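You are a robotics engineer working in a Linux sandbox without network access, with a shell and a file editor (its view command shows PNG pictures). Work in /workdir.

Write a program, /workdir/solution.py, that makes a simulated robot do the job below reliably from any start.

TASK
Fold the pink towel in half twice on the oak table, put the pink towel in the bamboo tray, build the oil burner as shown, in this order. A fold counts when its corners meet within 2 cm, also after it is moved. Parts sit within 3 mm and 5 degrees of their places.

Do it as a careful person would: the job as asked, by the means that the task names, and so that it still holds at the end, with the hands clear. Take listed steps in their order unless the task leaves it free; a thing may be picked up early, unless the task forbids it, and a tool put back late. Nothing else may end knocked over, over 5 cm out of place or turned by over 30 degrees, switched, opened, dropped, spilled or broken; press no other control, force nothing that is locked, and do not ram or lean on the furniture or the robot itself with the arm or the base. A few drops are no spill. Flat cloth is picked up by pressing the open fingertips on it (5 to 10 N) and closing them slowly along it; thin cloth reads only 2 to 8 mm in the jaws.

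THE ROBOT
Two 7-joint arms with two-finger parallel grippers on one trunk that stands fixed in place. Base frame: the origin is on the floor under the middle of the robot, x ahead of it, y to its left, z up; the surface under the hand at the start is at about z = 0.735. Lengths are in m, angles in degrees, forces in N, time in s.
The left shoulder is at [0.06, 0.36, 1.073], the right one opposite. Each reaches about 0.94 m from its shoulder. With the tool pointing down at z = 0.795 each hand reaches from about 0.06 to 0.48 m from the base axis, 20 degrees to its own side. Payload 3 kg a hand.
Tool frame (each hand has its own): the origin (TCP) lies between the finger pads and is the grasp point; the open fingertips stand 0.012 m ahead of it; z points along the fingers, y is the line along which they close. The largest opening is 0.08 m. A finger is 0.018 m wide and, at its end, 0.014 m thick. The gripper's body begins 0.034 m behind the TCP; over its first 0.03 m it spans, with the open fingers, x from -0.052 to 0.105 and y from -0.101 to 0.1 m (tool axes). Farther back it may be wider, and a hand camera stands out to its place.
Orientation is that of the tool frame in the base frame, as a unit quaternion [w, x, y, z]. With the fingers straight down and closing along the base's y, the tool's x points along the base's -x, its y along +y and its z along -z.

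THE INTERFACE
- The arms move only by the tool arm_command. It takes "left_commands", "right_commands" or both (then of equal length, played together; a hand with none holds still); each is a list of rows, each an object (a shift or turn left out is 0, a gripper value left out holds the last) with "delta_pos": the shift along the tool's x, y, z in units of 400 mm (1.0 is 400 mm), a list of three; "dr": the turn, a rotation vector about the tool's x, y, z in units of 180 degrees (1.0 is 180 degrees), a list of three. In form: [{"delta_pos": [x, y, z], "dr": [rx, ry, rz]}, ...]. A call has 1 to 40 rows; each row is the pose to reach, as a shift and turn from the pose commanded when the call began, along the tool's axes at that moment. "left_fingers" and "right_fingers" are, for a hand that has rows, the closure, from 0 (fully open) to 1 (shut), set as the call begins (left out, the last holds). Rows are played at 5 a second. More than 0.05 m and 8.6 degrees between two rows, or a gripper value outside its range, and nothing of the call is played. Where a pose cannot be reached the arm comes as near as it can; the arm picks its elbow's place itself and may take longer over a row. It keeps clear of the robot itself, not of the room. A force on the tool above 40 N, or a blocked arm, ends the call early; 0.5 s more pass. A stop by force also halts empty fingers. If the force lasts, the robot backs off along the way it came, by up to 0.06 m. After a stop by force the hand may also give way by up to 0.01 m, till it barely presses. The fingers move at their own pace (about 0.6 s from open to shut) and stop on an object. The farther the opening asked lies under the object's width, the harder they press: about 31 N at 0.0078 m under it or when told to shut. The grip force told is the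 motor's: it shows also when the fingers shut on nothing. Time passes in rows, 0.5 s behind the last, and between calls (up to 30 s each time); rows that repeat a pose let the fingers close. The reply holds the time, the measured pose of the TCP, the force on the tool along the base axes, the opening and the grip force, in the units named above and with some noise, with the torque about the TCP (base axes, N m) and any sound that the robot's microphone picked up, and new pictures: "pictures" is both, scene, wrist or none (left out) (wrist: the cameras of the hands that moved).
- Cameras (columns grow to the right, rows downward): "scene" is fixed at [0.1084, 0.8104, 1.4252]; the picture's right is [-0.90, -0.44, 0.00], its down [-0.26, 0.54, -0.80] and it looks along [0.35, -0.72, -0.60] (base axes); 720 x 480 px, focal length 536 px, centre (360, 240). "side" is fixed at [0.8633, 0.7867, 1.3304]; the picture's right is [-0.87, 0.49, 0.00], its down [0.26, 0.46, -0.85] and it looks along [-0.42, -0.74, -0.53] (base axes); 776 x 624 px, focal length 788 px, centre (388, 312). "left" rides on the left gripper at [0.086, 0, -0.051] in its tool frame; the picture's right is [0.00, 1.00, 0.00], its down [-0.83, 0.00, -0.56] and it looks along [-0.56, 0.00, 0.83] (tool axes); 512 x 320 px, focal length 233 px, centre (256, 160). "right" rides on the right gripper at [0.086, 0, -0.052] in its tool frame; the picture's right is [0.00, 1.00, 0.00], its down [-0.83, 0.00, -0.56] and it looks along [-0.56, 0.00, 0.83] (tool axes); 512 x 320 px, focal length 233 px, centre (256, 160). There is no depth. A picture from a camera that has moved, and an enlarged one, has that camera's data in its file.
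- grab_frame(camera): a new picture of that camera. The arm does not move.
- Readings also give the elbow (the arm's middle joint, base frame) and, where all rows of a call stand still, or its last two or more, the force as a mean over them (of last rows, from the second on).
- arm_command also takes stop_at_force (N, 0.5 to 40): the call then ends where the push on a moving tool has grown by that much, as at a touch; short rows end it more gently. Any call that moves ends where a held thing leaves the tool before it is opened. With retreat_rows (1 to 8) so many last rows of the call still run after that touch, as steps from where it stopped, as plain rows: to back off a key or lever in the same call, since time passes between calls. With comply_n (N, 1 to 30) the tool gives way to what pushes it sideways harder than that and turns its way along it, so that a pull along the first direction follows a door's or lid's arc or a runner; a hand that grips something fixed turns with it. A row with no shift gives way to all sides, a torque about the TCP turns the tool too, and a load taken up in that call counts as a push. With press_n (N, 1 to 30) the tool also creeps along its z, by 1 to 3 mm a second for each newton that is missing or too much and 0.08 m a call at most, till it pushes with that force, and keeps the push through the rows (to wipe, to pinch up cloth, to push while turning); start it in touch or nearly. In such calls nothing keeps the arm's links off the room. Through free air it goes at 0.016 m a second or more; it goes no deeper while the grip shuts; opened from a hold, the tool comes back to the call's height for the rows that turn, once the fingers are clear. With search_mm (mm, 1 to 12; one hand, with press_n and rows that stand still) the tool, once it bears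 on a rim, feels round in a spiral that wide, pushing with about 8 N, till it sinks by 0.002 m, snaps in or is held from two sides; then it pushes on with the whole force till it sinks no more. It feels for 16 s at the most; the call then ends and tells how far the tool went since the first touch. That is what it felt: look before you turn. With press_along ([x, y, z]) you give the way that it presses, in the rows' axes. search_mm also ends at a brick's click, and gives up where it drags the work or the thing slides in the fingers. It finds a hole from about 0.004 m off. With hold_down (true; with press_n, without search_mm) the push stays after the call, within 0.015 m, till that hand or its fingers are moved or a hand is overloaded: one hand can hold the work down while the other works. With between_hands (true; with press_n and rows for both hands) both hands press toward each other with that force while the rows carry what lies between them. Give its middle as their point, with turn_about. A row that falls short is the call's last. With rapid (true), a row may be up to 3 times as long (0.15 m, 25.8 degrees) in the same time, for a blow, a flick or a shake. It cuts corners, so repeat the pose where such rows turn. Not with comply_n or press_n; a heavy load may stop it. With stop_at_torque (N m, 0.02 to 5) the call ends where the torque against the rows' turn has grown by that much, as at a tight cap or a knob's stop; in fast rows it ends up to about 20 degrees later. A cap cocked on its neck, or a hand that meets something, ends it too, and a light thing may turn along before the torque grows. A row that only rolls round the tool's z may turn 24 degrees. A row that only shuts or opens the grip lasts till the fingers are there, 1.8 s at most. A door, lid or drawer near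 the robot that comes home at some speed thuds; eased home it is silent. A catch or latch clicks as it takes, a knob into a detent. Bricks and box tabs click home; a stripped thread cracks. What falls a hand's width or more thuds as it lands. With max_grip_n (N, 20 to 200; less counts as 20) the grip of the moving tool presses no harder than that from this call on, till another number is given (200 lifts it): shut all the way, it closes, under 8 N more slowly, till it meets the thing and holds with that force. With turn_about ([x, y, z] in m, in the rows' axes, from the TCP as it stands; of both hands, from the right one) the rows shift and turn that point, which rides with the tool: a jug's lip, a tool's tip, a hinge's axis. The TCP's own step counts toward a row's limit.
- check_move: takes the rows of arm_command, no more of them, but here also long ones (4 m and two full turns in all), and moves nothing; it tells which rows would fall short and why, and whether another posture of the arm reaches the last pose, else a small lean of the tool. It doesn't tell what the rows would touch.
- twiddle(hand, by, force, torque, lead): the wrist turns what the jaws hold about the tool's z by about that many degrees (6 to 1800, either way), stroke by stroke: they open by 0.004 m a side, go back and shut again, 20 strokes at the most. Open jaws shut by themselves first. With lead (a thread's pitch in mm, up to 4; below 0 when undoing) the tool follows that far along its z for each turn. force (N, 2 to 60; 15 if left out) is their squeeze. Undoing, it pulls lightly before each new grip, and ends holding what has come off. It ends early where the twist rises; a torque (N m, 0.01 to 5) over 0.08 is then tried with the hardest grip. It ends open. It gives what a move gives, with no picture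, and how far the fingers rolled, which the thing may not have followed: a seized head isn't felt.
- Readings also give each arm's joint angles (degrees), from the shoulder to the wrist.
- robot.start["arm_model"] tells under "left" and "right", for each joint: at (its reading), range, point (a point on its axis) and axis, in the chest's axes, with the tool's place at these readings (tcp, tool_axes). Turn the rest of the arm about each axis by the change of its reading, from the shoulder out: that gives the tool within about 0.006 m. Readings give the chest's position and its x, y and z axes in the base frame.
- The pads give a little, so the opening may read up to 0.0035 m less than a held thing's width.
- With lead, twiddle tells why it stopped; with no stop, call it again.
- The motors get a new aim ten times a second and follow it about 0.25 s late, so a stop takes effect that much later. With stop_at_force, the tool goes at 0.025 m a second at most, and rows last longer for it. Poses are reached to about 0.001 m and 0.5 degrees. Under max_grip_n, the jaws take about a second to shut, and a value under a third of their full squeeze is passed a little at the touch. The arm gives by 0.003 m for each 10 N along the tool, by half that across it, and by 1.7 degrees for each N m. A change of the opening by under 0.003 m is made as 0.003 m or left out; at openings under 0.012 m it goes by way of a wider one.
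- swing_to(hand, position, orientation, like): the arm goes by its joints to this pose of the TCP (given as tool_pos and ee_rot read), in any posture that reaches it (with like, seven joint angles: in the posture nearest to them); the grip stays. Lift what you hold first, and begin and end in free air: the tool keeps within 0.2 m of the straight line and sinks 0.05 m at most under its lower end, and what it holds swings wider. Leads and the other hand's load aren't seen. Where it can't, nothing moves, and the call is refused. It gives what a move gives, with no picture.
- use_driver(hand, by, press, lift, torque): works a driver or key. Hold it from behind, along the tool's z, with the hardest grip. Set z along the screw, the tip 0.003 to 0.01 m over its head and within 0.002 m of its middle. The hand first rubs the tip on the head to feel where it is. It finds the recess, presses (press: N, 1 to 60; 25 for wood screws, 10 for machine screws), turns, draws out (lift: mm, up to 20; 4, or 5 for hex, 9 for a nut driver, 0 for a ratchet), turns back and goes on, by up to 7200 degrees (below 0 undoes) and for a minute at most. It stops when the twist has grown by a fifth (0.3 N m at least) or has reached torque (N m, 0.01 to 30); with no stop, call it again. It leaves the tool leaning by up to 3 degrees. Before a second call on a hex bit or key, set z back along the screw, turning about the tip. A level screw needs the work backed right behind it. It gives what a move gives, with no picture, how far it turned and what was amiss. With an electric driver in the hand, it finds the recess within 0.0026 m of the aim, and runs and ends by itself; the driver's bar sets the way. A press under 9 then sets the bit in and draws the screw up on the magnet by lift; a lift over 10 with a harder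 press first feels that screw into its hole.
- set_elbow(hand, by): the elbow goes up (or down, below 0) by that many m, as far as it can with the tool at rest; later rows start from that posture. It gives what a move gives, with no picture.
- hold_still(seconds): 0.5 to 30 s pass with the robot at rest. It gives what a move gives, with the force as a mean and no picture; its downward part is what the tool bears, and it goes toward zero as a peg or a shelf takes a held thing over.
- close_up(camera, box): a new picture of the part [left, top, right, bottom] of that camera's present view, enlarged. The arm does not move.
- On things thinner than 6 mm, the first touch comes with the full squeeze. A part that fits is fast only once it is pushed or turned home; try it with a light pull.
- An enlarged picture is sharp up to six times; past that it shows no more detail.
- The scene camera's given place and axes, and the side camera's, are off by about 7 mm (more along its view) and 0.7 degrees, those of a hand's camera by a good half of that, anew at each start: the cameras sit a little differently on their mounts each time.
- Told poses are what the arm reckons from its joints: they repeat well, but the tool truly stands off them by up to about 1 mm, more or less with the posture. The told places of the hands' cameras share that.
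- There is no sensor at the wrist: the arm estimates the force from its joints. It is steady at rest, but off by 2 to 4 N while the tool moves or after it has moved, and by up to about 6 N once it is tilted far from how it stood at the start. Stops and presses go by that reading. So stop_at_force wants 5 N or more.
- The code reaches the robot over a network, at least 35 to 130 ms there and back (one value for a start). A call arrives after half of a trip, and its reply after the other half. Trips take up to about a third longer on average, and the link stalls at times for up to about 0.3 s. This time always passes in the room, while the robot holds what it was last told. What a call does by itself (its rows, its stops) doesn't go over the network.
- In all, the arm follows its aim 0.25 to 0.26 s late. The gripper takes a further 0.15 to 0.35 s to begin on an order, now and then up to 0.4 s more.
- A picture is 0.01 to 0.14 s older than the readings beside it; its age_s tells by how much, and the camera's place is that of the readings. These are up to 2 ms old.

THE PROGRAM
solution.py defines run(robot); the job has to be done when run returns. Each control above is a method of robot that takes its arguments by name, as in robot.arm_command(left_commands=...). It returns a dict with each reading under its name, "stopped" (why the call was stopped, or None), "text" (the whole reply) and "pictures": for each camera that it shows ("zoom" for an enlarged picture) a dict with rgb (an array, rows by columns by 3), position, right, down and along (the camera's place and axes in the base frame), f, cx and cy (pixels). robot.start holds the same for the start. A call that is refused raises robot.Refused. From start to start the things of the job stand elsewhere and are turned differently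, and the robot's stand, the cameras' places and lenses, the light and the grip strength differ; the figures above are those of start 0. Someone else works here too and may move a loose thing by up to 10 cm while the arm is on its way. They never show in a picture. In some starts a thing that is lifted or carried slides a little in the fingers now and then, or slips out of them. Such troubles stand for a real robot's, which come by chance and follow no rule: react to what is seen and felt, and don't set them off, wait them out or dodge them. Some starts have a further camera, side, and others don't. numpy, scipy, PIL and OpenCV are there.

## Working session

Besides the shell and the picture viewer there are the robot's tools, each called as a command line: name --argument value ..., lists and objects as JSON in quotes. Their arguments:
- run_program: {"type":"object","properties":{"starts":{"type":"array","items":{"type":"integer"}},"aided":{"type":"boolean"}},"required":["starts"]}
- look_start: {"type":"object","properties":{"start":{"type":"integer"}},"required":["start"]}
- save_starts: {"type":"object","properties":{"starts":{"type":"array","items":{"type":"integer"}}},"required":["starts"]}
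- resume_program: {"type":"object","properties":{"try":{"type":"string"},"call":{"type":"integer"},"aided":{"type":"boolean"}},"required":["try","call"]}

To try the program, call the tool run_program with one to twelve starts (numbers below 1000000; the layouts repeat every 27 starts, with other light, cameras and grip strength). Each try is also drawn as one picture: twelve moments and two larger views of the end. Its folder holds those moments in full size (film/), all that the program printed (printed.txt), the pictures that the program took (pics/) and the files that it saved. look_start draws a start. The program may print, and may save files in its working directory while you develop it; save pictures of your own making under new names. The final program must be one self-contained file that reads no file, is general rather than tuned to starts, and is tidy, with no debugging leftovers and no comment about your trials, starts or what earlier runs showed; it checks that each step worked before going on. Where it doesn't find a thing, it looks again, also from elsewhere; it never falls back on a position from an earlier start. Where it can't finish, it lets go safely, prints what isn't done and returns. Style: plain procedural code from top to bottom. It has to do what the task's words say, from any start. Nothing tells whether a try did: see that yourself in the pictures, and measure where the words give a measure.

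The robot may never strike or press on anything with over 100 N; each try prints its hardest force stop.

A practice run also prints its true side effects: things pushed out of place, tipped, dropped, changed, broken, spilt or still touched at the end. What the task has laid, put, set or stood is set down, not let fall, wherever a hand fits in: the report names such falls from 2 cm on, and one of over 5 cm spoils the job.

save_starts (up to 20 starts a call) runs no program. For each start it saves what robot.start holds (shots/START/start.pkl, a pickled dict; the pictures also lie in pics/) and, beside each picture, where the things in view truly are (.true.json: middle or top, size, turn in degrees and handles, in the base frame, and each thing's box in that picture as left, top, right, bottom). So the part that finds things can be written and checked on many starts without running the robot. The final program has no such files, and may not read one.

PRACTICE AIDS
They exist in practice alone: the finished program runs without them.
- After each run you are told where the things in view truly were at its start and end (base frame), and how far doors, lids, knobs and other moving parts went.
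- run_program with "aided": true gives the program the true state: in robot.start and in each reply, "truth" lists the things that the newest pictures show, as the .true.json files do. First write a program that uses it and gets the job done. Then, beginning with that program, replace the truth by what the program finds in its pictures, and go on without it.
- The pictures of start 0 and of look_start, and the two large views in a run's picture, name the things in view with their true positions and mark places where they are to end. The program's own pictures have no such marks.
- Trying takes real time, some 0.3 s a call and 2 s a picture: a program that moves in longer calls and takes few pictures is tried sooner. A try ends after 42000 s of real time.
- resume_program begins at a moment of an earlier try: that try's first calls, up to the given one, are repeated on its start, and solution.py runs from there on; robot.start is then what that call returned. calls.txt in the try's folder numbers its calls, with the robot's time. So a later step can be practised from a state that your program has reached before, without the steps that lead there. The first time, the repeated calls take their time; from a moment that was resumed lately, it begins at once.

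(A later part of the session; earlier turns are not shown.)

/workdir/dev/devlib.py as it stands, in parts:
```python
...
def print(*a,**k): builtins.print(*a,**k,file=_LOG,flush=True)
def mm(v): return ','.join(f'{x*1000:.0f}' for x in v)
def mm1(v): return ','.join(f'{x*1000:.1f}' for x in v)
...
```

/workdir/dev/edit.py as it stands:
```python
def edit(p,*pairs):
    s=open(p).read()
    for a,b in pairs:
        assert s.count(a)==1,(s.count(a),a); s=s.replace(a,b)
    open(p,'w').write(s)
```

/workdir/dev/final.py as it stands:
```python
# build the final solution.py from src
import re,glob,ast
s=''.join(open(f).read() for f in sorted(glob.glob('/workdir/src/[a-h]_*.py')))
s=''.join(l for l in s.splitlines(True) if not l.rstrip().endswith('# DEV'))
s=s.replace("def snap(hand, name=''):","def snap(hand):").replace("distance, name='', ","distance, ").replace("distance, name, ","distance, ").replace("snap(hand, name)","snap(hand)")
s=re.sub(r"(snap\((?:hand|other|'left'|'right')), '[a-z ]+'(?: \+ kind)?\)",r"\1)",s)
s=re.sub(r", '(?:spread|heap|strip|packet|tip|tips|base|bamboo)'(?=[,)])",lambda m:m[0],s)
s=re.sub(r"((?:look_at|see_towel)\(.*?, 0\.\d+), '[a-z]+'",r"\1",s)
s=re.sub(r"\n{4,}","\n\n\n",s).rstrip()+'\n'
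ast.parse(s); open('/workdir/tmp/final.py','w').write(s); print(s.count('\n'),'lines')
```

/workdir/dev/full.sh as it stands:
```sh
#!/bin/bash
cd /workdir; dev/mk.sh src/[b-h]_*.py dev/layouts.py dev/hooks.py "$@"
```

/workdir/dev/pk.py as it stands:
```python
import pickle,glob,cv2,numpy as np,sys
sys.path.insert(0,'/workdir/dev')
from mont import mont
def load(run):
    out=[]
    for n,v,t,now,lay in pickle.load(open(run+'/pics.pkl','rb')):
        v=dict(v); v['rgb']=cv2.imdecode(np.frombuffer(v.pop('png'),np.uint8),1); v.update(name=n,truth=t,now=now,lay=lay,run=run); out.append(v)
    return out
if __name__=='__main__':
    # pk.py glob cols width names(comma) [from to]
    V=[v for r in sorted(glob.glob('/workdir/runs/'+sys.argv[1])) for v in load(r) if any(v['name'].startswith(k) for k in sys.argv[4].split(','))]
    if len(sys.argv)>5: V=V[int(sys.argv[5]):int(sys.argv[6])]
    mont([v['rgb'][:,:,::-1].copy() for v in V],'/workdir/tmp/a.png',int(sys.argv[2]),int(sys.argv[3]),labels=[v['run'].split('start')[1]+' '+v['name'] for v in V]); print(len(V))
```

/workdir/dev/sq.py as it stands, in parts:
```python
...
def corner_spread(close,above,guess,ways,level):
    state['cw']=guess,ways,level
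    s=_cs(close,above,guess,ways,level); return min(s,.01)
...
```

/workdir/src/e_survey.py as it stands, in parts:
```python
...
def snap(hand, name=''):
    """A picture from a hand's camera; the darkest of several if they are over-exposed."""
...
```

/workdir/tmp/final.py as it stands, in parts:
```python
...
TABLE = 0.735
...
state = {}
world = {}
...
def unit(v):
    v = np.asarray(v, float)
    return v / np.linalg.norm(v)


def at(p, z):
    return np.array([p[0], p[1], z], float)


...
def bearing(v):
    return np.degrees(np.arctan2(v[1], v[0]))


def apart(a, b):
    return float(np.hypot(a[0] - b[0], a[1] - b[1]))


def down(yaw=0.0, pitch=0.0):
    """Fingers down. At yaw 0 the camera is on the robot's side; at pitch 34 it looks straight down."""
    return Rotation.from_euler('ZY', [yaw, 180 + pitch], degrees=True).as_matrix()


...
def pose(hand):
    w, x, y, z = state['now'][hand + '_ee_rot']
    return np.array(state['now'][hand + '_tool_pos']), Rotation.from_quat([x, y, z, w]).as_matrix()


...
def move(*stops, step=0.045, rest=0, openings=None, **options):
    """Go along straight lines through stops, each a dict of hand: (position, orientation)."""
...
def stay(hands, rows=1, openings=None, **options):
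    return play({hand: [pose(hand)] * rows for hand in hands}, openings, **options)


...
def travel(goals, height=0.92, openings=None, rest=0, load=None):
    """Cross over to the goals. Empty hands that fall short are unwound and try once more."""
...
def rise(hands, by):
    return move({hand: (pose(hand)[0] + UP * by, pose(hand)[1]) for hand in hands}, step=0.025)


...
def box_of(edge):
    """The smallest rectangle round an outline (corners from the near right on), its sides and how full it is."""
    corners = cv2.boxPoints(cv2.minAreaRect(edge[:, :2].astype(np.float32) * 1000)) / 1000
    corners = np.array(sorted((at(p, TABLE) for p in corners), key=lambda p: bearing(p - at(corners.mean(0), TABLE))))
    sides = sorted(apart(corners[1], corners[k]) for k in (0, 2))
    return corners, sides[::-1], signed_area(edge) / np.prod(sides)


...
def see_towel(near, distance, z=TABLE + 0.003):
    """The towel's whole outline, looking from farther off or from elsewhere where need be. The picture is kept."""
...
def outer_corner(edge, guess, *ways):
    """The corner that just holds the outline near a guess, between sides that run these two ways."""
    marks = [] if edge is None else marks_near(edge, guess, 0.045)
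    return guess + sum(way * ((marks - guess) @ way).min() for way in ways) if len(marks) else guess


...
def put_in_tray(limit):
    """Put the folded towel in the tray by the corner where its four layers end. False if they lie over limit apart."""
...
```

View /workdir/tmp/tr.png

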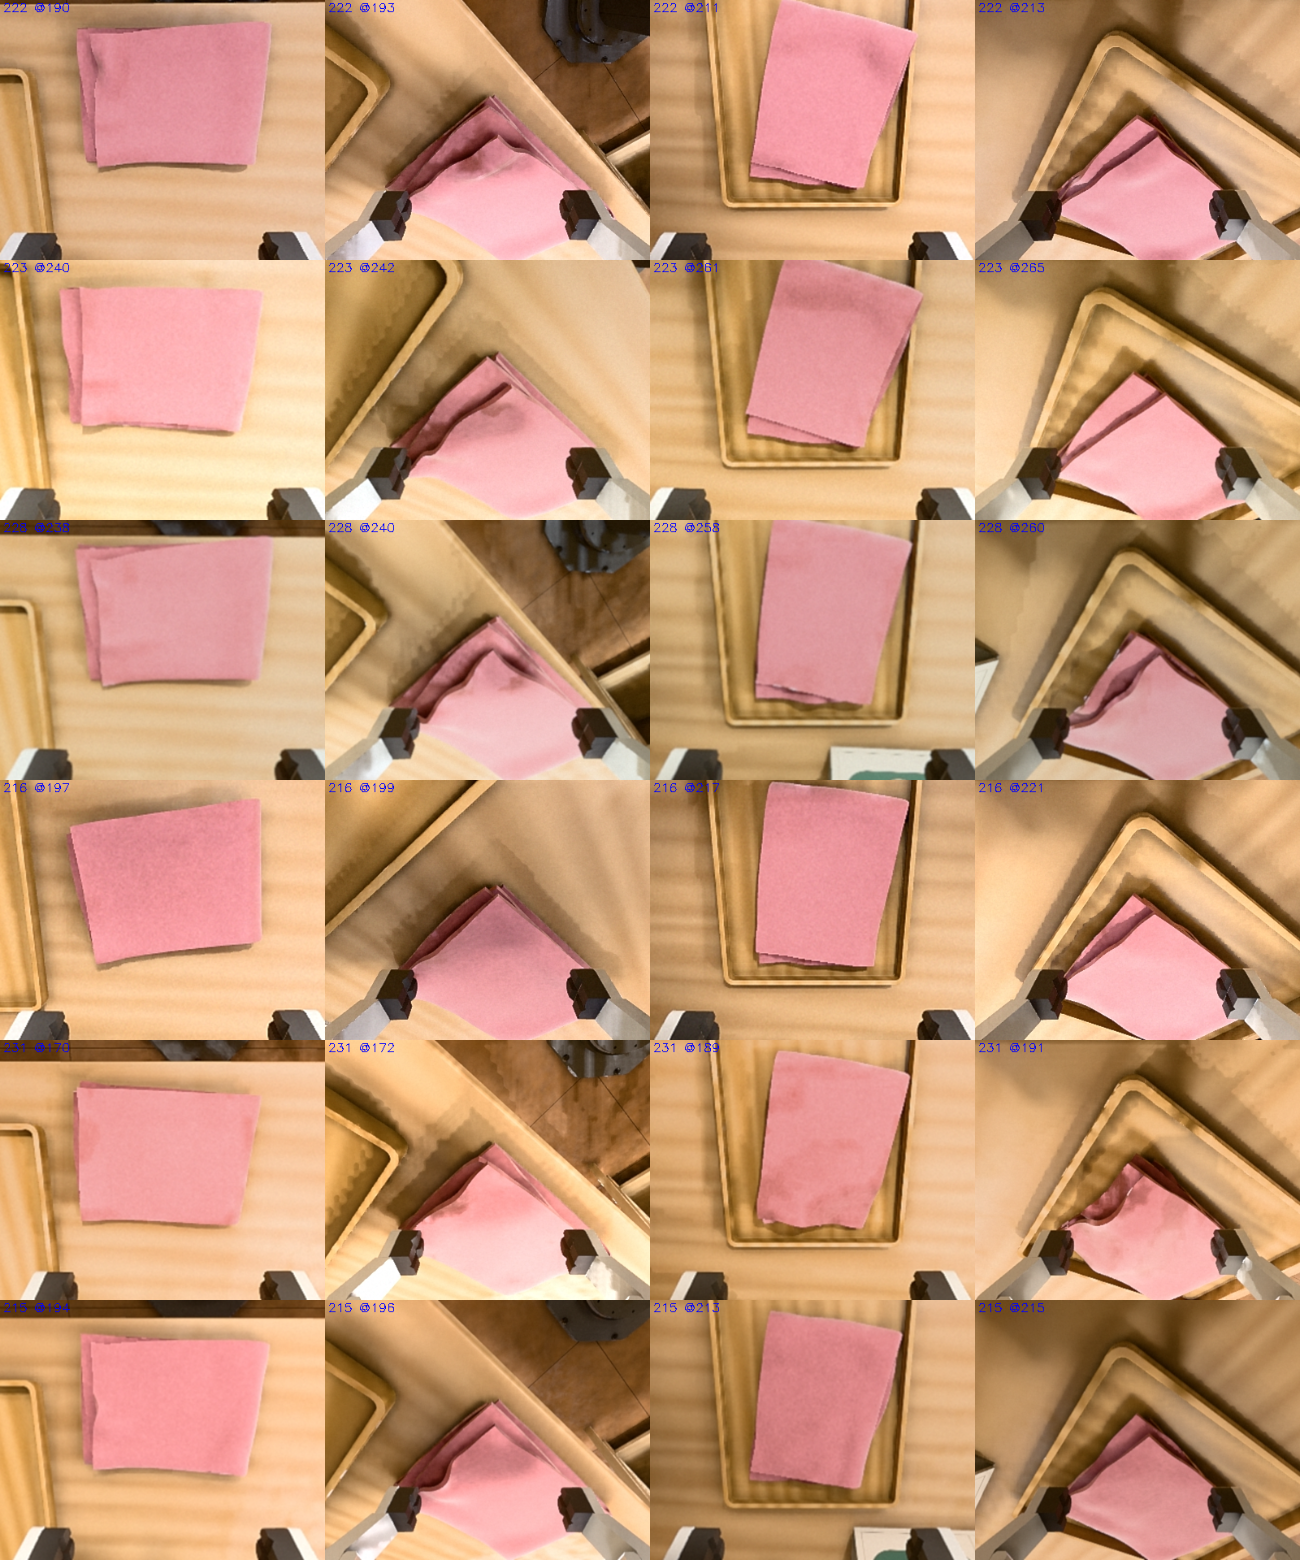

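```bash
cd /workdir && cat > dev/ez.py <<'E'
_ns=note_spread
def note_spread(s):
    state['corners']=__import__('sys')._getframe(1).f_locals['corners']; _ns(s)
def remeasure():
    edge=see_towel(world['bamboo'][0],.3,'packet',TABLE+.014); box=box_of(edge)[0]
    k=np.argmin(np.linalg.norm((box-world['bamboo'][0]-(.09,-.07,0))[:,:2],axis=1)); ways=[unit(box[(k+w)%4]-box[k]) for w in(1,-1)]
    corner,inward=outer_corner(edge,box[k],*ways),unit(sum(ways)); state['ways']=ways
    travel({'right':(at(corner+.03*inward,.82),down(bearing(inward)))},.86,{'right':.08},rest=1)
    corner_spread(snap('right','corner'),state['overview'],corner,ways,TABLE+.004)
def ease(by,force,opening=.02,depth=.04):
    h='right'; top=state['corners'][0]; far=max(state['corners'],key=lambda p:apart(p,top)); inward=unit(sum(state['ways']))
    way=unit(at(far-top,0)); p=top+depth*inward; R=down(bearing(inward))
    move({h:(at(p,.79),R)},openings={h:opening}); move({h:(at(p,.772),R)},step=.005)
    if force>1: stay([h],5,press_n=force)
    else: move({h:(at(p,force),R)},step=.005)
    q=pose(h)[0]; print('ACT ease',mm([by]),force,'dir',round(bearing(way)),'z',mm1(q[2:]),state['now']['right_contact_force'])
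    move({h:(q+by*way,R)},step=.003,rest=1); rise([h],.05); remeasure()
def job():
    remeasure()
    for a in PLAN: ease(*a)
PLAN=[(.008,.768),(.008,.763),(.008,3)]
E
python3 dev/res.py '090_*' packet 1 dev/ez.py
```

```text
090_start212 call 228 t 406.3
090_start213 call 204 t 412.8
090_start215 call 213 t 429.8
090_start216 call 217 t 436.3
090_start221 call 175 t 345.9
090_start222 call 211 t 383.0
090_start223 call 261 t 534.9
090_start224 call 242 t 476.1
090_start226 call 180 t 357.6
090_start228 call 258 t 502.8
090_start231 call 189 t 351.5
090_start232 call 175 t 339.3
```

resume_program --try "090_start228" --call 258 --aided true

```text
start 228: the program ran to its end; ended at 559 s after 33 calls; force stops 4, the hardest at 41 N; side effects: none; picture: runs/091_start228/film.png
truly, at the start (base frame, m): pink towel middle [0.645, -0.095, 0.754], its own corners [[0.635, -0.026, 0.738], [0.527, -0.135, 0.738], [0.746, -0.19, 0.74], [0.712, 0.035, 0.74]], 35% lying open; oak table top [0.735, -0.04, 0.735], turned -90.0 degrees; bamboo tray top [0.595, -0.385, 0.74], turned -90.0 degrees; burner base middle [0.69, 0.205, 0.746], turned -97.0 degrees; unlit tealight middle [0.692, 0.462, 0.743], turned 35.0 degrees; burner chimney middle [0.598, 0.282, 0.773], turned -97.0 degrees; oil dish middle [0.483, 0.424, 0.745], turned -68.0 degrees; geranium oil bottle middle [0.424, 0.231, 0.765], turned 85.0 degrees; geranium oil bottle middle [0.608, 0.22, 0.769], turned -83.0 degrees; burner parts tray middle [0.613, 0.225, 0.739], turned -97.0 degrees; bamboo tray middle [0.595, -0.385, 0.745], turned -90.0 degrees; oil burner leaflet middle [0.884, -0.159, 0.868], turned -93.0 degrees
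truly, at the end (base frame, m): pink towel middle [0.625, -0.379, 0.752], its own corners [[0.701, -0.457, 0.761], [0.711, -0.456, 0.743], [0.724, -0.455, 0.751], [0.722, -0.457, 0.757]], 26% lying open; oak table top [0.735, -0.04, 0.735], turned -90.0 degrees; bamboo tray top [0.595, -0.385, 0.74], turned -90.0 degrees; burner base middle [0.69, 0.205, 0.746], turned -97.0 degrees; unlit tealight middle [0.692, 0.462, 0.743], turned 35.0 degrees; burner chimney middle [0.636, 0.376, 0.769], turned -98.0 degrees; oil dish middle [0.483, 0.424, 0.745], turned -68.0 degrees; geranium oil bottle middle [0.514, 0.316, 0.769], turned 85.0 degrees; geranium oil bottle middle [0.736, 0.356, 0.765], turned -78.0 degrees; bamboo tray middle [0.595, -0.385, 0.745], turned -90.0 degrees; till cash key middle [0.309, 0.687, 1.074], slid to -0.0 (shut 0.0, open 0.002); oil burner leaflet middle [0.884, -0.159, 0.868], turned -93.0 degrees; rose toner bottle middle [0.685, -0.815, 0.832], turned 142.0 degrees; rose toner bottle middle [0.756, -0.817, 0.832], turned 168.0 degrees; rose toner bottle middle [0.608, -0.813, 0.832], turned 167.0 degrees; rose toner bottle middle [0.83, -0.813, 0.832], turned -171.0 degrees
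truly, parts that move: till cash key slides from 0 (shut) to 2 (open) mm: -0 at the start, -0 to -0 on the way, -0 at the end
```

```bash
cd /workdir; cat $(ls -d runs/* | tail -1)/log.txt
```

```text
@2 TRAY spread 24 z17: 2,-14 -1,-11 0,10 | at 12,10
  est 23 true 24
ACT ease 8 0.768 dir 6 z 768.6 [-0.5, -0.6, 5.0]
@11 TRAY spread 24 z18: 1,-14 -1,-11 0,10 | at 16,9
  est 24 true 24
ACT ease 8 0.763 dir 5 z 766.4 [-2.6, 0.4, 9.0]
  @19 MISS 1.2 -1,0,-5
@22 TRAY spread 23 z18: 2,-13 -1,-11 0,10 | at 23,8
  est 24 true 23
ACT ease 8 3 dir 4 z 770.9 [-0.5, -0.6, 2.6]
@31 TRAY spread 23 z18: 1,-13 -1,-11 -1,10 | at 29,7
  est 31 true 23
END t 559.2 calls 33
```

```bash
cd /workdir && python3 dev/final.py && cp tmp/final.py solution.py && wc -l solution.py && grep -n "PATIENCE" src/*.py && grep -n "def put_in_tray" -A75 src/g_towel.py && grep -n "def fold_towel" -A70 src/g_towel.py && cat src/h_main.py
```

```text
1835 lines
1835 solution.py
src/a_head.py:21:PATIENCE = 2900
src/g_towel.py:441:        if state['now']['t'] > PATIENCE:
521:def put_in_tray(limit):
522-    """Put the folded towel in the tray by the corner where its four layers end. False if they lie over limit apart."""
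523-    hand, corner, near = 'right', fold_place(0, -LONG / 2), fold_place(0.05, -0.07)
524-    find_bamboo()
525-    for depth in (0.031, 0.027, 0.033, 0.03, 0.028, 0.031, 0.029):
526-        edge = see_towel(near, 0.3, 'packet', TABLE + 0.014)
527-        if not measures(edge, LONG / 2, SHORT / 2):
528-            return False
529-        box = box_of(edge)[0]
530-        nearest = np.argmin(np.linalg.norm((box - corner)[:, :2], axis=1))
531-        ways = [unit(box[(nearest + way) % 4] - box[nearest]) for way in (1, -1)]
532-        corner, inward = outer_corner(edge, box[nearest], *ways), unit(sum(ways))
533-        p, R = corner + depth * inward, down(bearing(inward))
534-        travel({hand: (at(p, 0.82), R)}, 0.86, {hand: 0.08}, rest=1)
535-        in_tray = inside(edge, *world['bamboo'], 0.284, 0.23).min() > -0.004
536-        spread = corner_spread(snap(hand, 'corner'), state['overview'], corner, ways, TABLE + 0.004 * in_tray)
537-        if in_tray or spread > limit + 0.0035:
538-            return spread < limit
539-        if bite(hand, p, R, 0.08, marks_near(edge, corner)) and gap(hand) > 0.0075:
540-            draw_into_tray(hand, inward)
541-            corner, near = pose(hand)[0], world['bamboo'][0]
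542-        release([hand], 0.08)
543-    return False
544-
545-
546-def fold_towel():
547-    """Fold the towel twice and put it in the tray, measuring it after each step; if it is untidy, start afresh."""
548-    for attempt in range(10):
549-        corner = fold_once('layers' if attempt else 'heap')
550-        if fold_again(corner) and put_in_tray(0.018 + 0.0007 * attempt):
551-            return
552-    raise Trouble('the towel does not lie neatly folded in the tray')
553-
554-
546:def fold_towel():
547-    """Fold the towel twice and put it in the tray, measuring it after each step; if it is untidy, start afresh."""
548-    for attempt in range(10):
549-        corner = fold_once('layers' if attempt else 'heap')
550-        if fold_again(corner) and put_in_tray(0.018 + 0.0007 * attempt):
551-            return
552-    raise Trouble('the towel does not lie neatly folded in the tray')
553-
554-
# ---------------------------------------------------------------- the job

def prepare():
    """Find everything on the table and clear the place for folding."""
    survey()
    find_parts()
    choose_place()
    edge = see_towel(fold_place(0.15), 0.38, 'heap')
    heap = np.concatenate([edge.mean(0) + (edge[::3] - edge.mean(0)) * share for share in np.arange(0.2, 1.01, 0.1)])
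    world['heap'] = np.concatenate([heap + UP * z for z in (0.005, 0.025)])
    make_room()
    del world['heap']


def run(robot):
    state.update(robot=robot, now=robot.start)
    to_do = ['folding the towel and putting it in the tray', 'building the oil burner']
    try:
        prepare()
        fold_towel()
        to_do.pop(0)
        build_burner()
    except (Trouble, robot.Refused) as trouble:
        print('Not done: ' + '; '.join(to_do) + '. Reason:', trouble)
        for hand in HANDS:
            let_go(hand)
    park(*HANDS)
```

```bash
cd /workdir && ls -d */ && ls -dlt --time-style=full-iso */08[89]* */09* 2>/dev/null | head -50; for d in */089_* */088_*; do echo $d $(tail -n1 $d/calls.txt | cut -c1-80); done
```

```text
dev/
pics/
runs/
shots/
src/
start0/
tmp/
drwxr-xr-x 4 agent agent 4096 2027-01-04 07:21:34.766506029 +0000 runs/091_start228
drwxr-xr-x 4 agent agent 4096 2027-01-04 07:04:03.550467607 +0000 runs/090_start223
drwxr-xr-x 4 agent agent 4096 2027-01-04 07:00:23.462459563 +0000 runs/090_start228
drwxr-xr-x 4 agent agent 4096 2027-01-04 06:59:55.990458559 +0000 runs/090_start224
drwxr-xr-x 4 agent agent 4096 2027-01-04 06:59:38.246457911 +0000 runs/090_start213
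drwxr-xr-x 4 agent agent 4096 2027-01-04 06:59:18.310457182 +0000 runs/090_start216
drwxr-xr-x 4 agent agent 4096 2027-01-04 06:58:40.674455807 +0000 runs/090_start215
drwxr-xr-x 4 agent agent 4096 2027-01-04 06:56:12.366450386 +0000 runs/090_start222
drwxr-xr-x 4 agent agent 4096 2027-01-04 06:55:59.406449912 +0000 runs/090_start221
drwxr-xr-x 4 agent agent 4096 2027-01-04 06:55:46.750449450 +0000 runs/090_start212
drwxr-xr-x 4 agent agent 4096 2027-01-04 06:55:45.970449421 +0000 runs/090_start226
drwxr-xr-x 4 agent agent 4096 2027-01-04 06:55:34.590449005 +0000 runs/090_start232
drwxr-xr-x 4 agent agent 4096 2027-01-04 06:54:56.162447601 +0000 runs/090_start231
drwxr-xr-x 4 agent agent 4096 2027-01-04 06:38:18.610411141 +0000 runs/089_start230
drwxr-xr-x 4 agent agent 4096 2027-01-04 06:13:43.390357223 +0000 runs/089_start225
drwxr-xr-x 4 agent agent 4096 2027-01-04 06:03:01.954333779 +0000 runs/089_start226
drwxr-xr-x 4 agent agent 4096 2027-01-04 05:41:55.366287486 +0000 runs/089_start243
drwxr-xr-x 4 agent agent 4096 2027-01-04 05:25:51.110252244 +0000 runs/089_start229
drwxr-xr-x 4 agent agent 4096 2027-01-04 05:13:50.554225908 +0000 runs/089_start224
drwxr-xr-x 4 agent agent 4096 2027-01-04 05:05:27.062207506 +0000 runs/089_start227
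drwxr-xr-x 4 agent agent 4096 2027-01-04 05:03:41.054203631 +0000 runs/089_start233
drwxr-xr-x 4 agent agent 4096 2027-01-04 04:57:07.778189257 +0000 runs/089_start232
drwxr-xr-x 4 agent agent 4096 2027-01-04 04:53:33.178181414 +0000 runs/089_start235
drwxr-xr-x 4 agent agent 4096 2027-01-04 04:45:05.418162855 +0000 runs/089_start228
drwxr-xr-x 4 agent agent 4096 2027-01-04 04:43:40.706159759 +0000 runs/089_start231
drwxr-xr-x 4 agent agent 4096 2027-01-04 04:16:19.086099759 +0000 runs/088_start214
drwxr-xr-x 4 agent agent 4096 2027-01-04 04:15:04.522097034 +0000 runs/088_start218
drwxr-xr-x 4 agent agent 4096 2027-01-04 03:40:52.858022047 +0000 runs/088_start219
drwxr-xr-x 4 agent agent 4096 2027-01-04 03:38:38.154017124 +0000 runs/088_start217
drwxr-xr-x 4 agent agent 4096 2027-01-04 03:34:41.858008488 +0000 runs/088_start220
drwxr-xr-x 4 agent agent 4096 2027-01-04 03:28:01.693993862 +0000 runs/088_start215
drwxr-xr-x 4 agent agent 4096 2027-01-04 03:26:57.305991509 +0000 runs/088_start213
drwxr-xr-x 4 agent agent 4096 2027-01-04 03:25:34.481988482 +0000 runs/088_start223
drwxr-xr-x 4 agent agent 4096 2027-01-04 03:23:44.761984471 +0000 runs/088_start221
drwxr-xr-x 4 agent agent 4096 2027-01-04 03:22:52.809982573 +0000 runs/088_start222
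drwxr-xr-x 4 agent agent 4096 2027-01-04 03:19:32.469975250 +0000 runs/088_start212
drwxr-xr-x 4 agent agent 4096 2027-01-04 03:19:09.421974408 +0000 runs/088_start216
runs/089_start224 684 1356.7 s set_elbow
runs/089_start225 1353 2762.0 s arm_command
runs/089_start226 1187 2428.9 s arm_command
runs/089_start227 546 1066.0 s arm_command
runs/089_start228 299 583.1 s arm_command
runs/089_start229 803 1575.2 s arm_command
runs/089_start230 1372 3026.7 s arm_command
runs/089_start231 279 534.9 s arm_command
runs/089_start232 433 850.1 s arm_command
runs/089_start233 539 1013.2 s arm_command
runs/089_start235 348 688.7 s arm_command
runs/089_start243 1010 1963.7 s arm_command
runs/088_start212 251 441.4 s set_elbow
runs/088_start213 289 573.6 s arm_command
runs/088_start214 896 1840.0 s arm_command
runs/088_start215 295 610.5 s arm_command
runs/088_start216 186 370.6 s arm_command
runs/088_start217 502 968.3 s set_elbow
runs/088_start218 914 1792.6 s set_elbow
runs/088_start219 518 987.0 s arm_command
runs/088_start220 355 700.5 s arm_command
runs/088_start221 280 517.4 s arm_command
runs/088_start222 297 523.1 s set_elbow
runs/088_start223 307 585.1 s arm_command
```

```bash
cd /workdir && cp tmp/final.py tmp/final_089.py && python3 - <<'E'
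import sys; sys.path.insert(0,'dev')
from edit import edit
edit('src/g_towel.py',('put_in_tray(0.018 + 0.0007 * attempt)','put_in_tray(0.0193 + 0.0002 * attempt)'),('spread > limit + 0.0035','spread > limit + 0.003'))
edit('src/a_head.py',('PATIENCE = 2900','PATIENCE = 5000'))
E
python3 dev/final.py && cp tmp/final.py solution.py && python3 -m py_compile solution.py && python3 dev/lint.py solution.py | grep -v "unused local"; diff tmp/final_089.py solution.py; grep -n "truth\|open(\|pickle\|imwrite" solution.py
```

```text
1835 lines
unused []
longest 139
21c21
< PATIENCE = 2900
---
> PATIENCE = 5000
1791c1791
<         if in_tray or spread > limit + 0.0035:
---
>         if in_tray or spread > limit + 0.003:
1804c1804
<         if fold_again(corner) and put_in_tray(0.018 + 0.0007 * attempt):
---
>         if fold_again(corner) and put_in_tray(0.0193 + 0.0002 * attempt):
```

run_program --starts '[239]'

```text
start 239: the program ran to its end; ended at 1509 s after 764 calls; force stops 6, the hardest at 56 N; side effects: none; picture: runs/092_start239/film.png
truly, at the start (base frame, m): pink towel middle [0.637, -0.158, 0.754], its own corners [[0.641, -0.088, 0.738], [0.514, -0.176, 0.738], [0.719, -0.267, 0.738], [0.728, -0.052, 0.739]], 34% lying open; oak table top [0.685, -0.09, 0.735], turned -90.0 degrees; bamboo tray top [0.545, -0.435, 0.74], turned -90.0 degrees; burner base middle [0.613, 0.245, 0.746], turned -90.0 degrees; unlit tealight middle [0.679, 0.422, 0.743], turned -164.0 degrees; burner chimney middle [0.512, 0.271, 0.773], turned -139.0 degrees; oil dish middle [0.424, 0.43, 0.745], turned 97.0 degrees; geranium oil bottle middle [0.5, 0.006, 0.765], turned -63.0 degrees; geranium oil bottle middle [0.566, 0.066, 0.765], turned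 -29.0 degrees; burner parts tray middle [0.535, 0.255, 0.739], turned -90.0 degrees; bamboo tray middle [0.545, -0.435, 0.745], turned -90.0 degrees; oil burner leaflet middle [0.886, -0.03, 0.868], turned -82.0 degrees
truly, at the end (base frame, m): pink towel middle [0.555, -0.43, 0.752], its own corners [[0.647, -0.505, 0.754], [0.644, -0.511, 0.749], [0.643, -0.506, 0.743], [0.632, -0.511, 0.761]], 26% lying open; oak table top [0.685, -0.09, 0.735], turned -90.0 degrees; bamboo tray top [0.545, -0.435, 0.74], turned -90.0 degrees; burner base middle [0.608, 0.245, 0.746], turned -90.0 degrees; burner chimney middle [0.608, 0.244, 0.781], turned -139.0 degrees; oil dish middle [0.609, 0.244, 0.818], turned 44.0 degrees; geranium oil bottle middle [0.609, 0.305, 0.777], turned -93.0 degrees; geranium oil bottle middle [0.608, 0.185, 0.777], turned -59.0 degrees; bamboo tray middle [0.545, -0.435, 0.745], turned -90.0 degrees; burner parts tray middle [0.535, 0.255, 0.739], turned -90.0 degrees
truly, parts that move: foot soak pump slides from 0 (shut) to 13 (open) mm: -0 at the start, -0 to -0 on the way, -0 at the end; till cash drawer slides from 0 (shut) to 300 (open) mm: 0 at the start, 0 to 0 on the way, 0 at the end
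```

View /workdir/runs/092_start239/film.png

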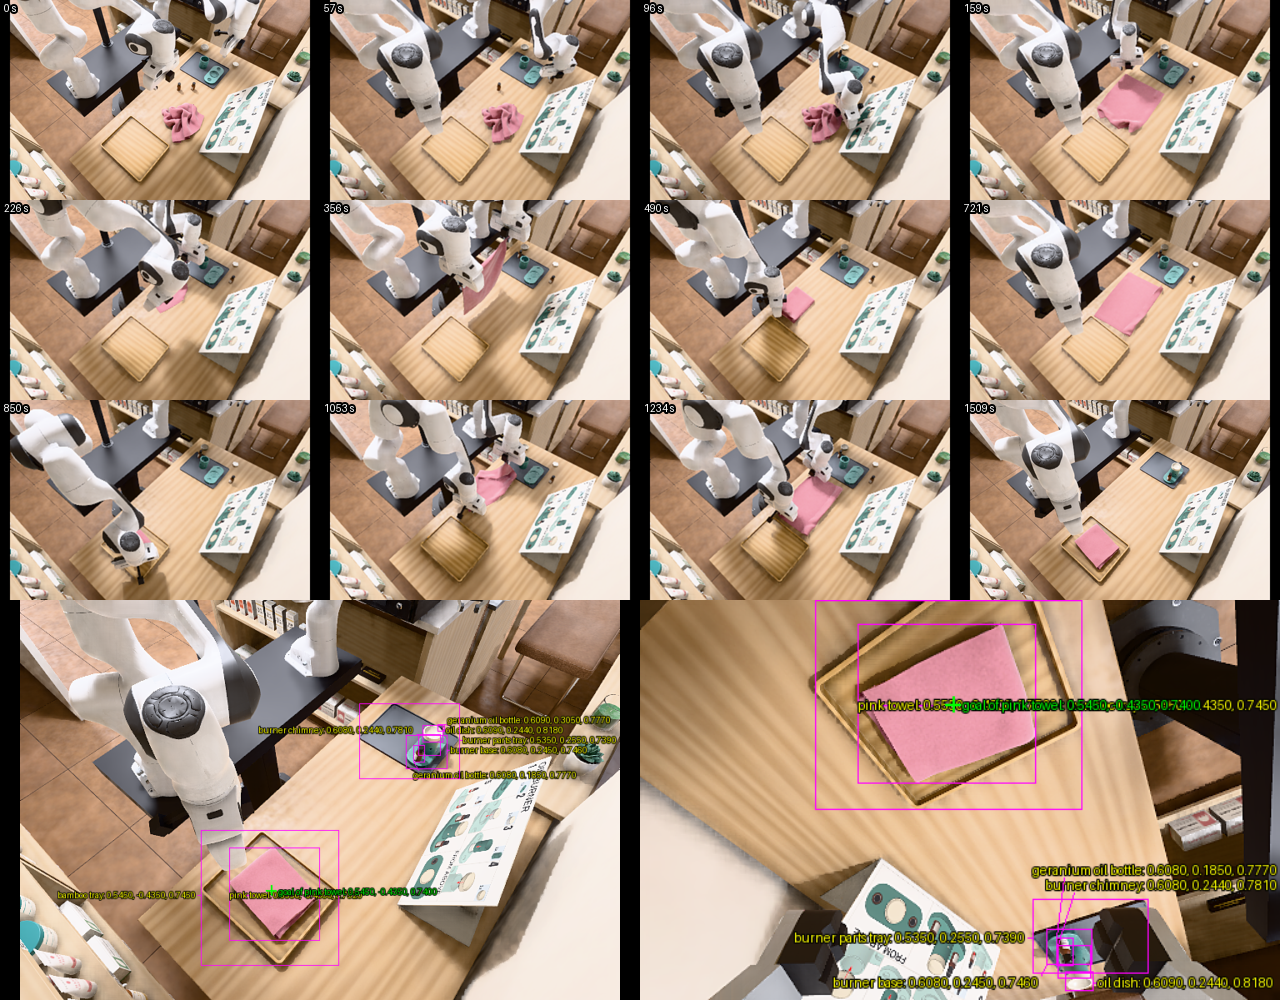

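```bash
cd /workdir && cat runs/092_start239/printed.txt; cmp solution.py tmp/final.py && sed -n 1,45p solution.py
```

```text
"""Fold a towel twice, lay it in the bamboo tray, then build the oil burner."""
import cv2
import numpy as np
from scipy import ndimage, optimize, spatial
from scipy.spatial.transform import Rotation

HANDS = ('left', 'right')
SIDE = {'left': 1, 'right': -1}
OTHER = {'left': 'right', 'right': 'left'}
TABLE = 0.735
UP = np.array([0.0, 0.0, 1.0])
ORIGIN = np.zeros(3)
CAMERA = np.array([0.086, 0.0, -0.0515])
CELL = 0.002
TEAL = (-1.3, 2, 0)

# The towel's sides, and how far from its corners it is pinched.
LONG, SHORT, INSET = 0.394, 0.292, 0.02

# The time (s) after which the towel is not taken up anew.
PATIENCE = 5000

# Radius and height of each part, the radius where it is gripped, how far under its top the grasp point lies,
# and the mix of red, green and blue in which it is brighter than its surroundings.
PARTS = {
    'tealight': dict(radius=0.019, height=0.016, held=0.019, depth=-0.002, colour=(0, 0, 1)),
    'chimney': dict(radius=0.029, height=0.068, held=0.029, depth=0.010, colour=TEAL),
    'dish': dict(radius=0.029, height=0.021, held=0.029, depth=0.002, colour=(0, 0, 1)),
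    'bottle': dict(radius=0.0125, height=0.061, held=0.010, depth=0.004),
}

ORDER = ('tealight', 'chimney', 'dish', 'bottle', 'bottle')

state = {}
world = {}


class Trouble(Exception):
    """A step that cannot be finished."""


# ---------------------------------------------------------------- geometry

def unit(v):
    v = np.asarray(v, float)
```

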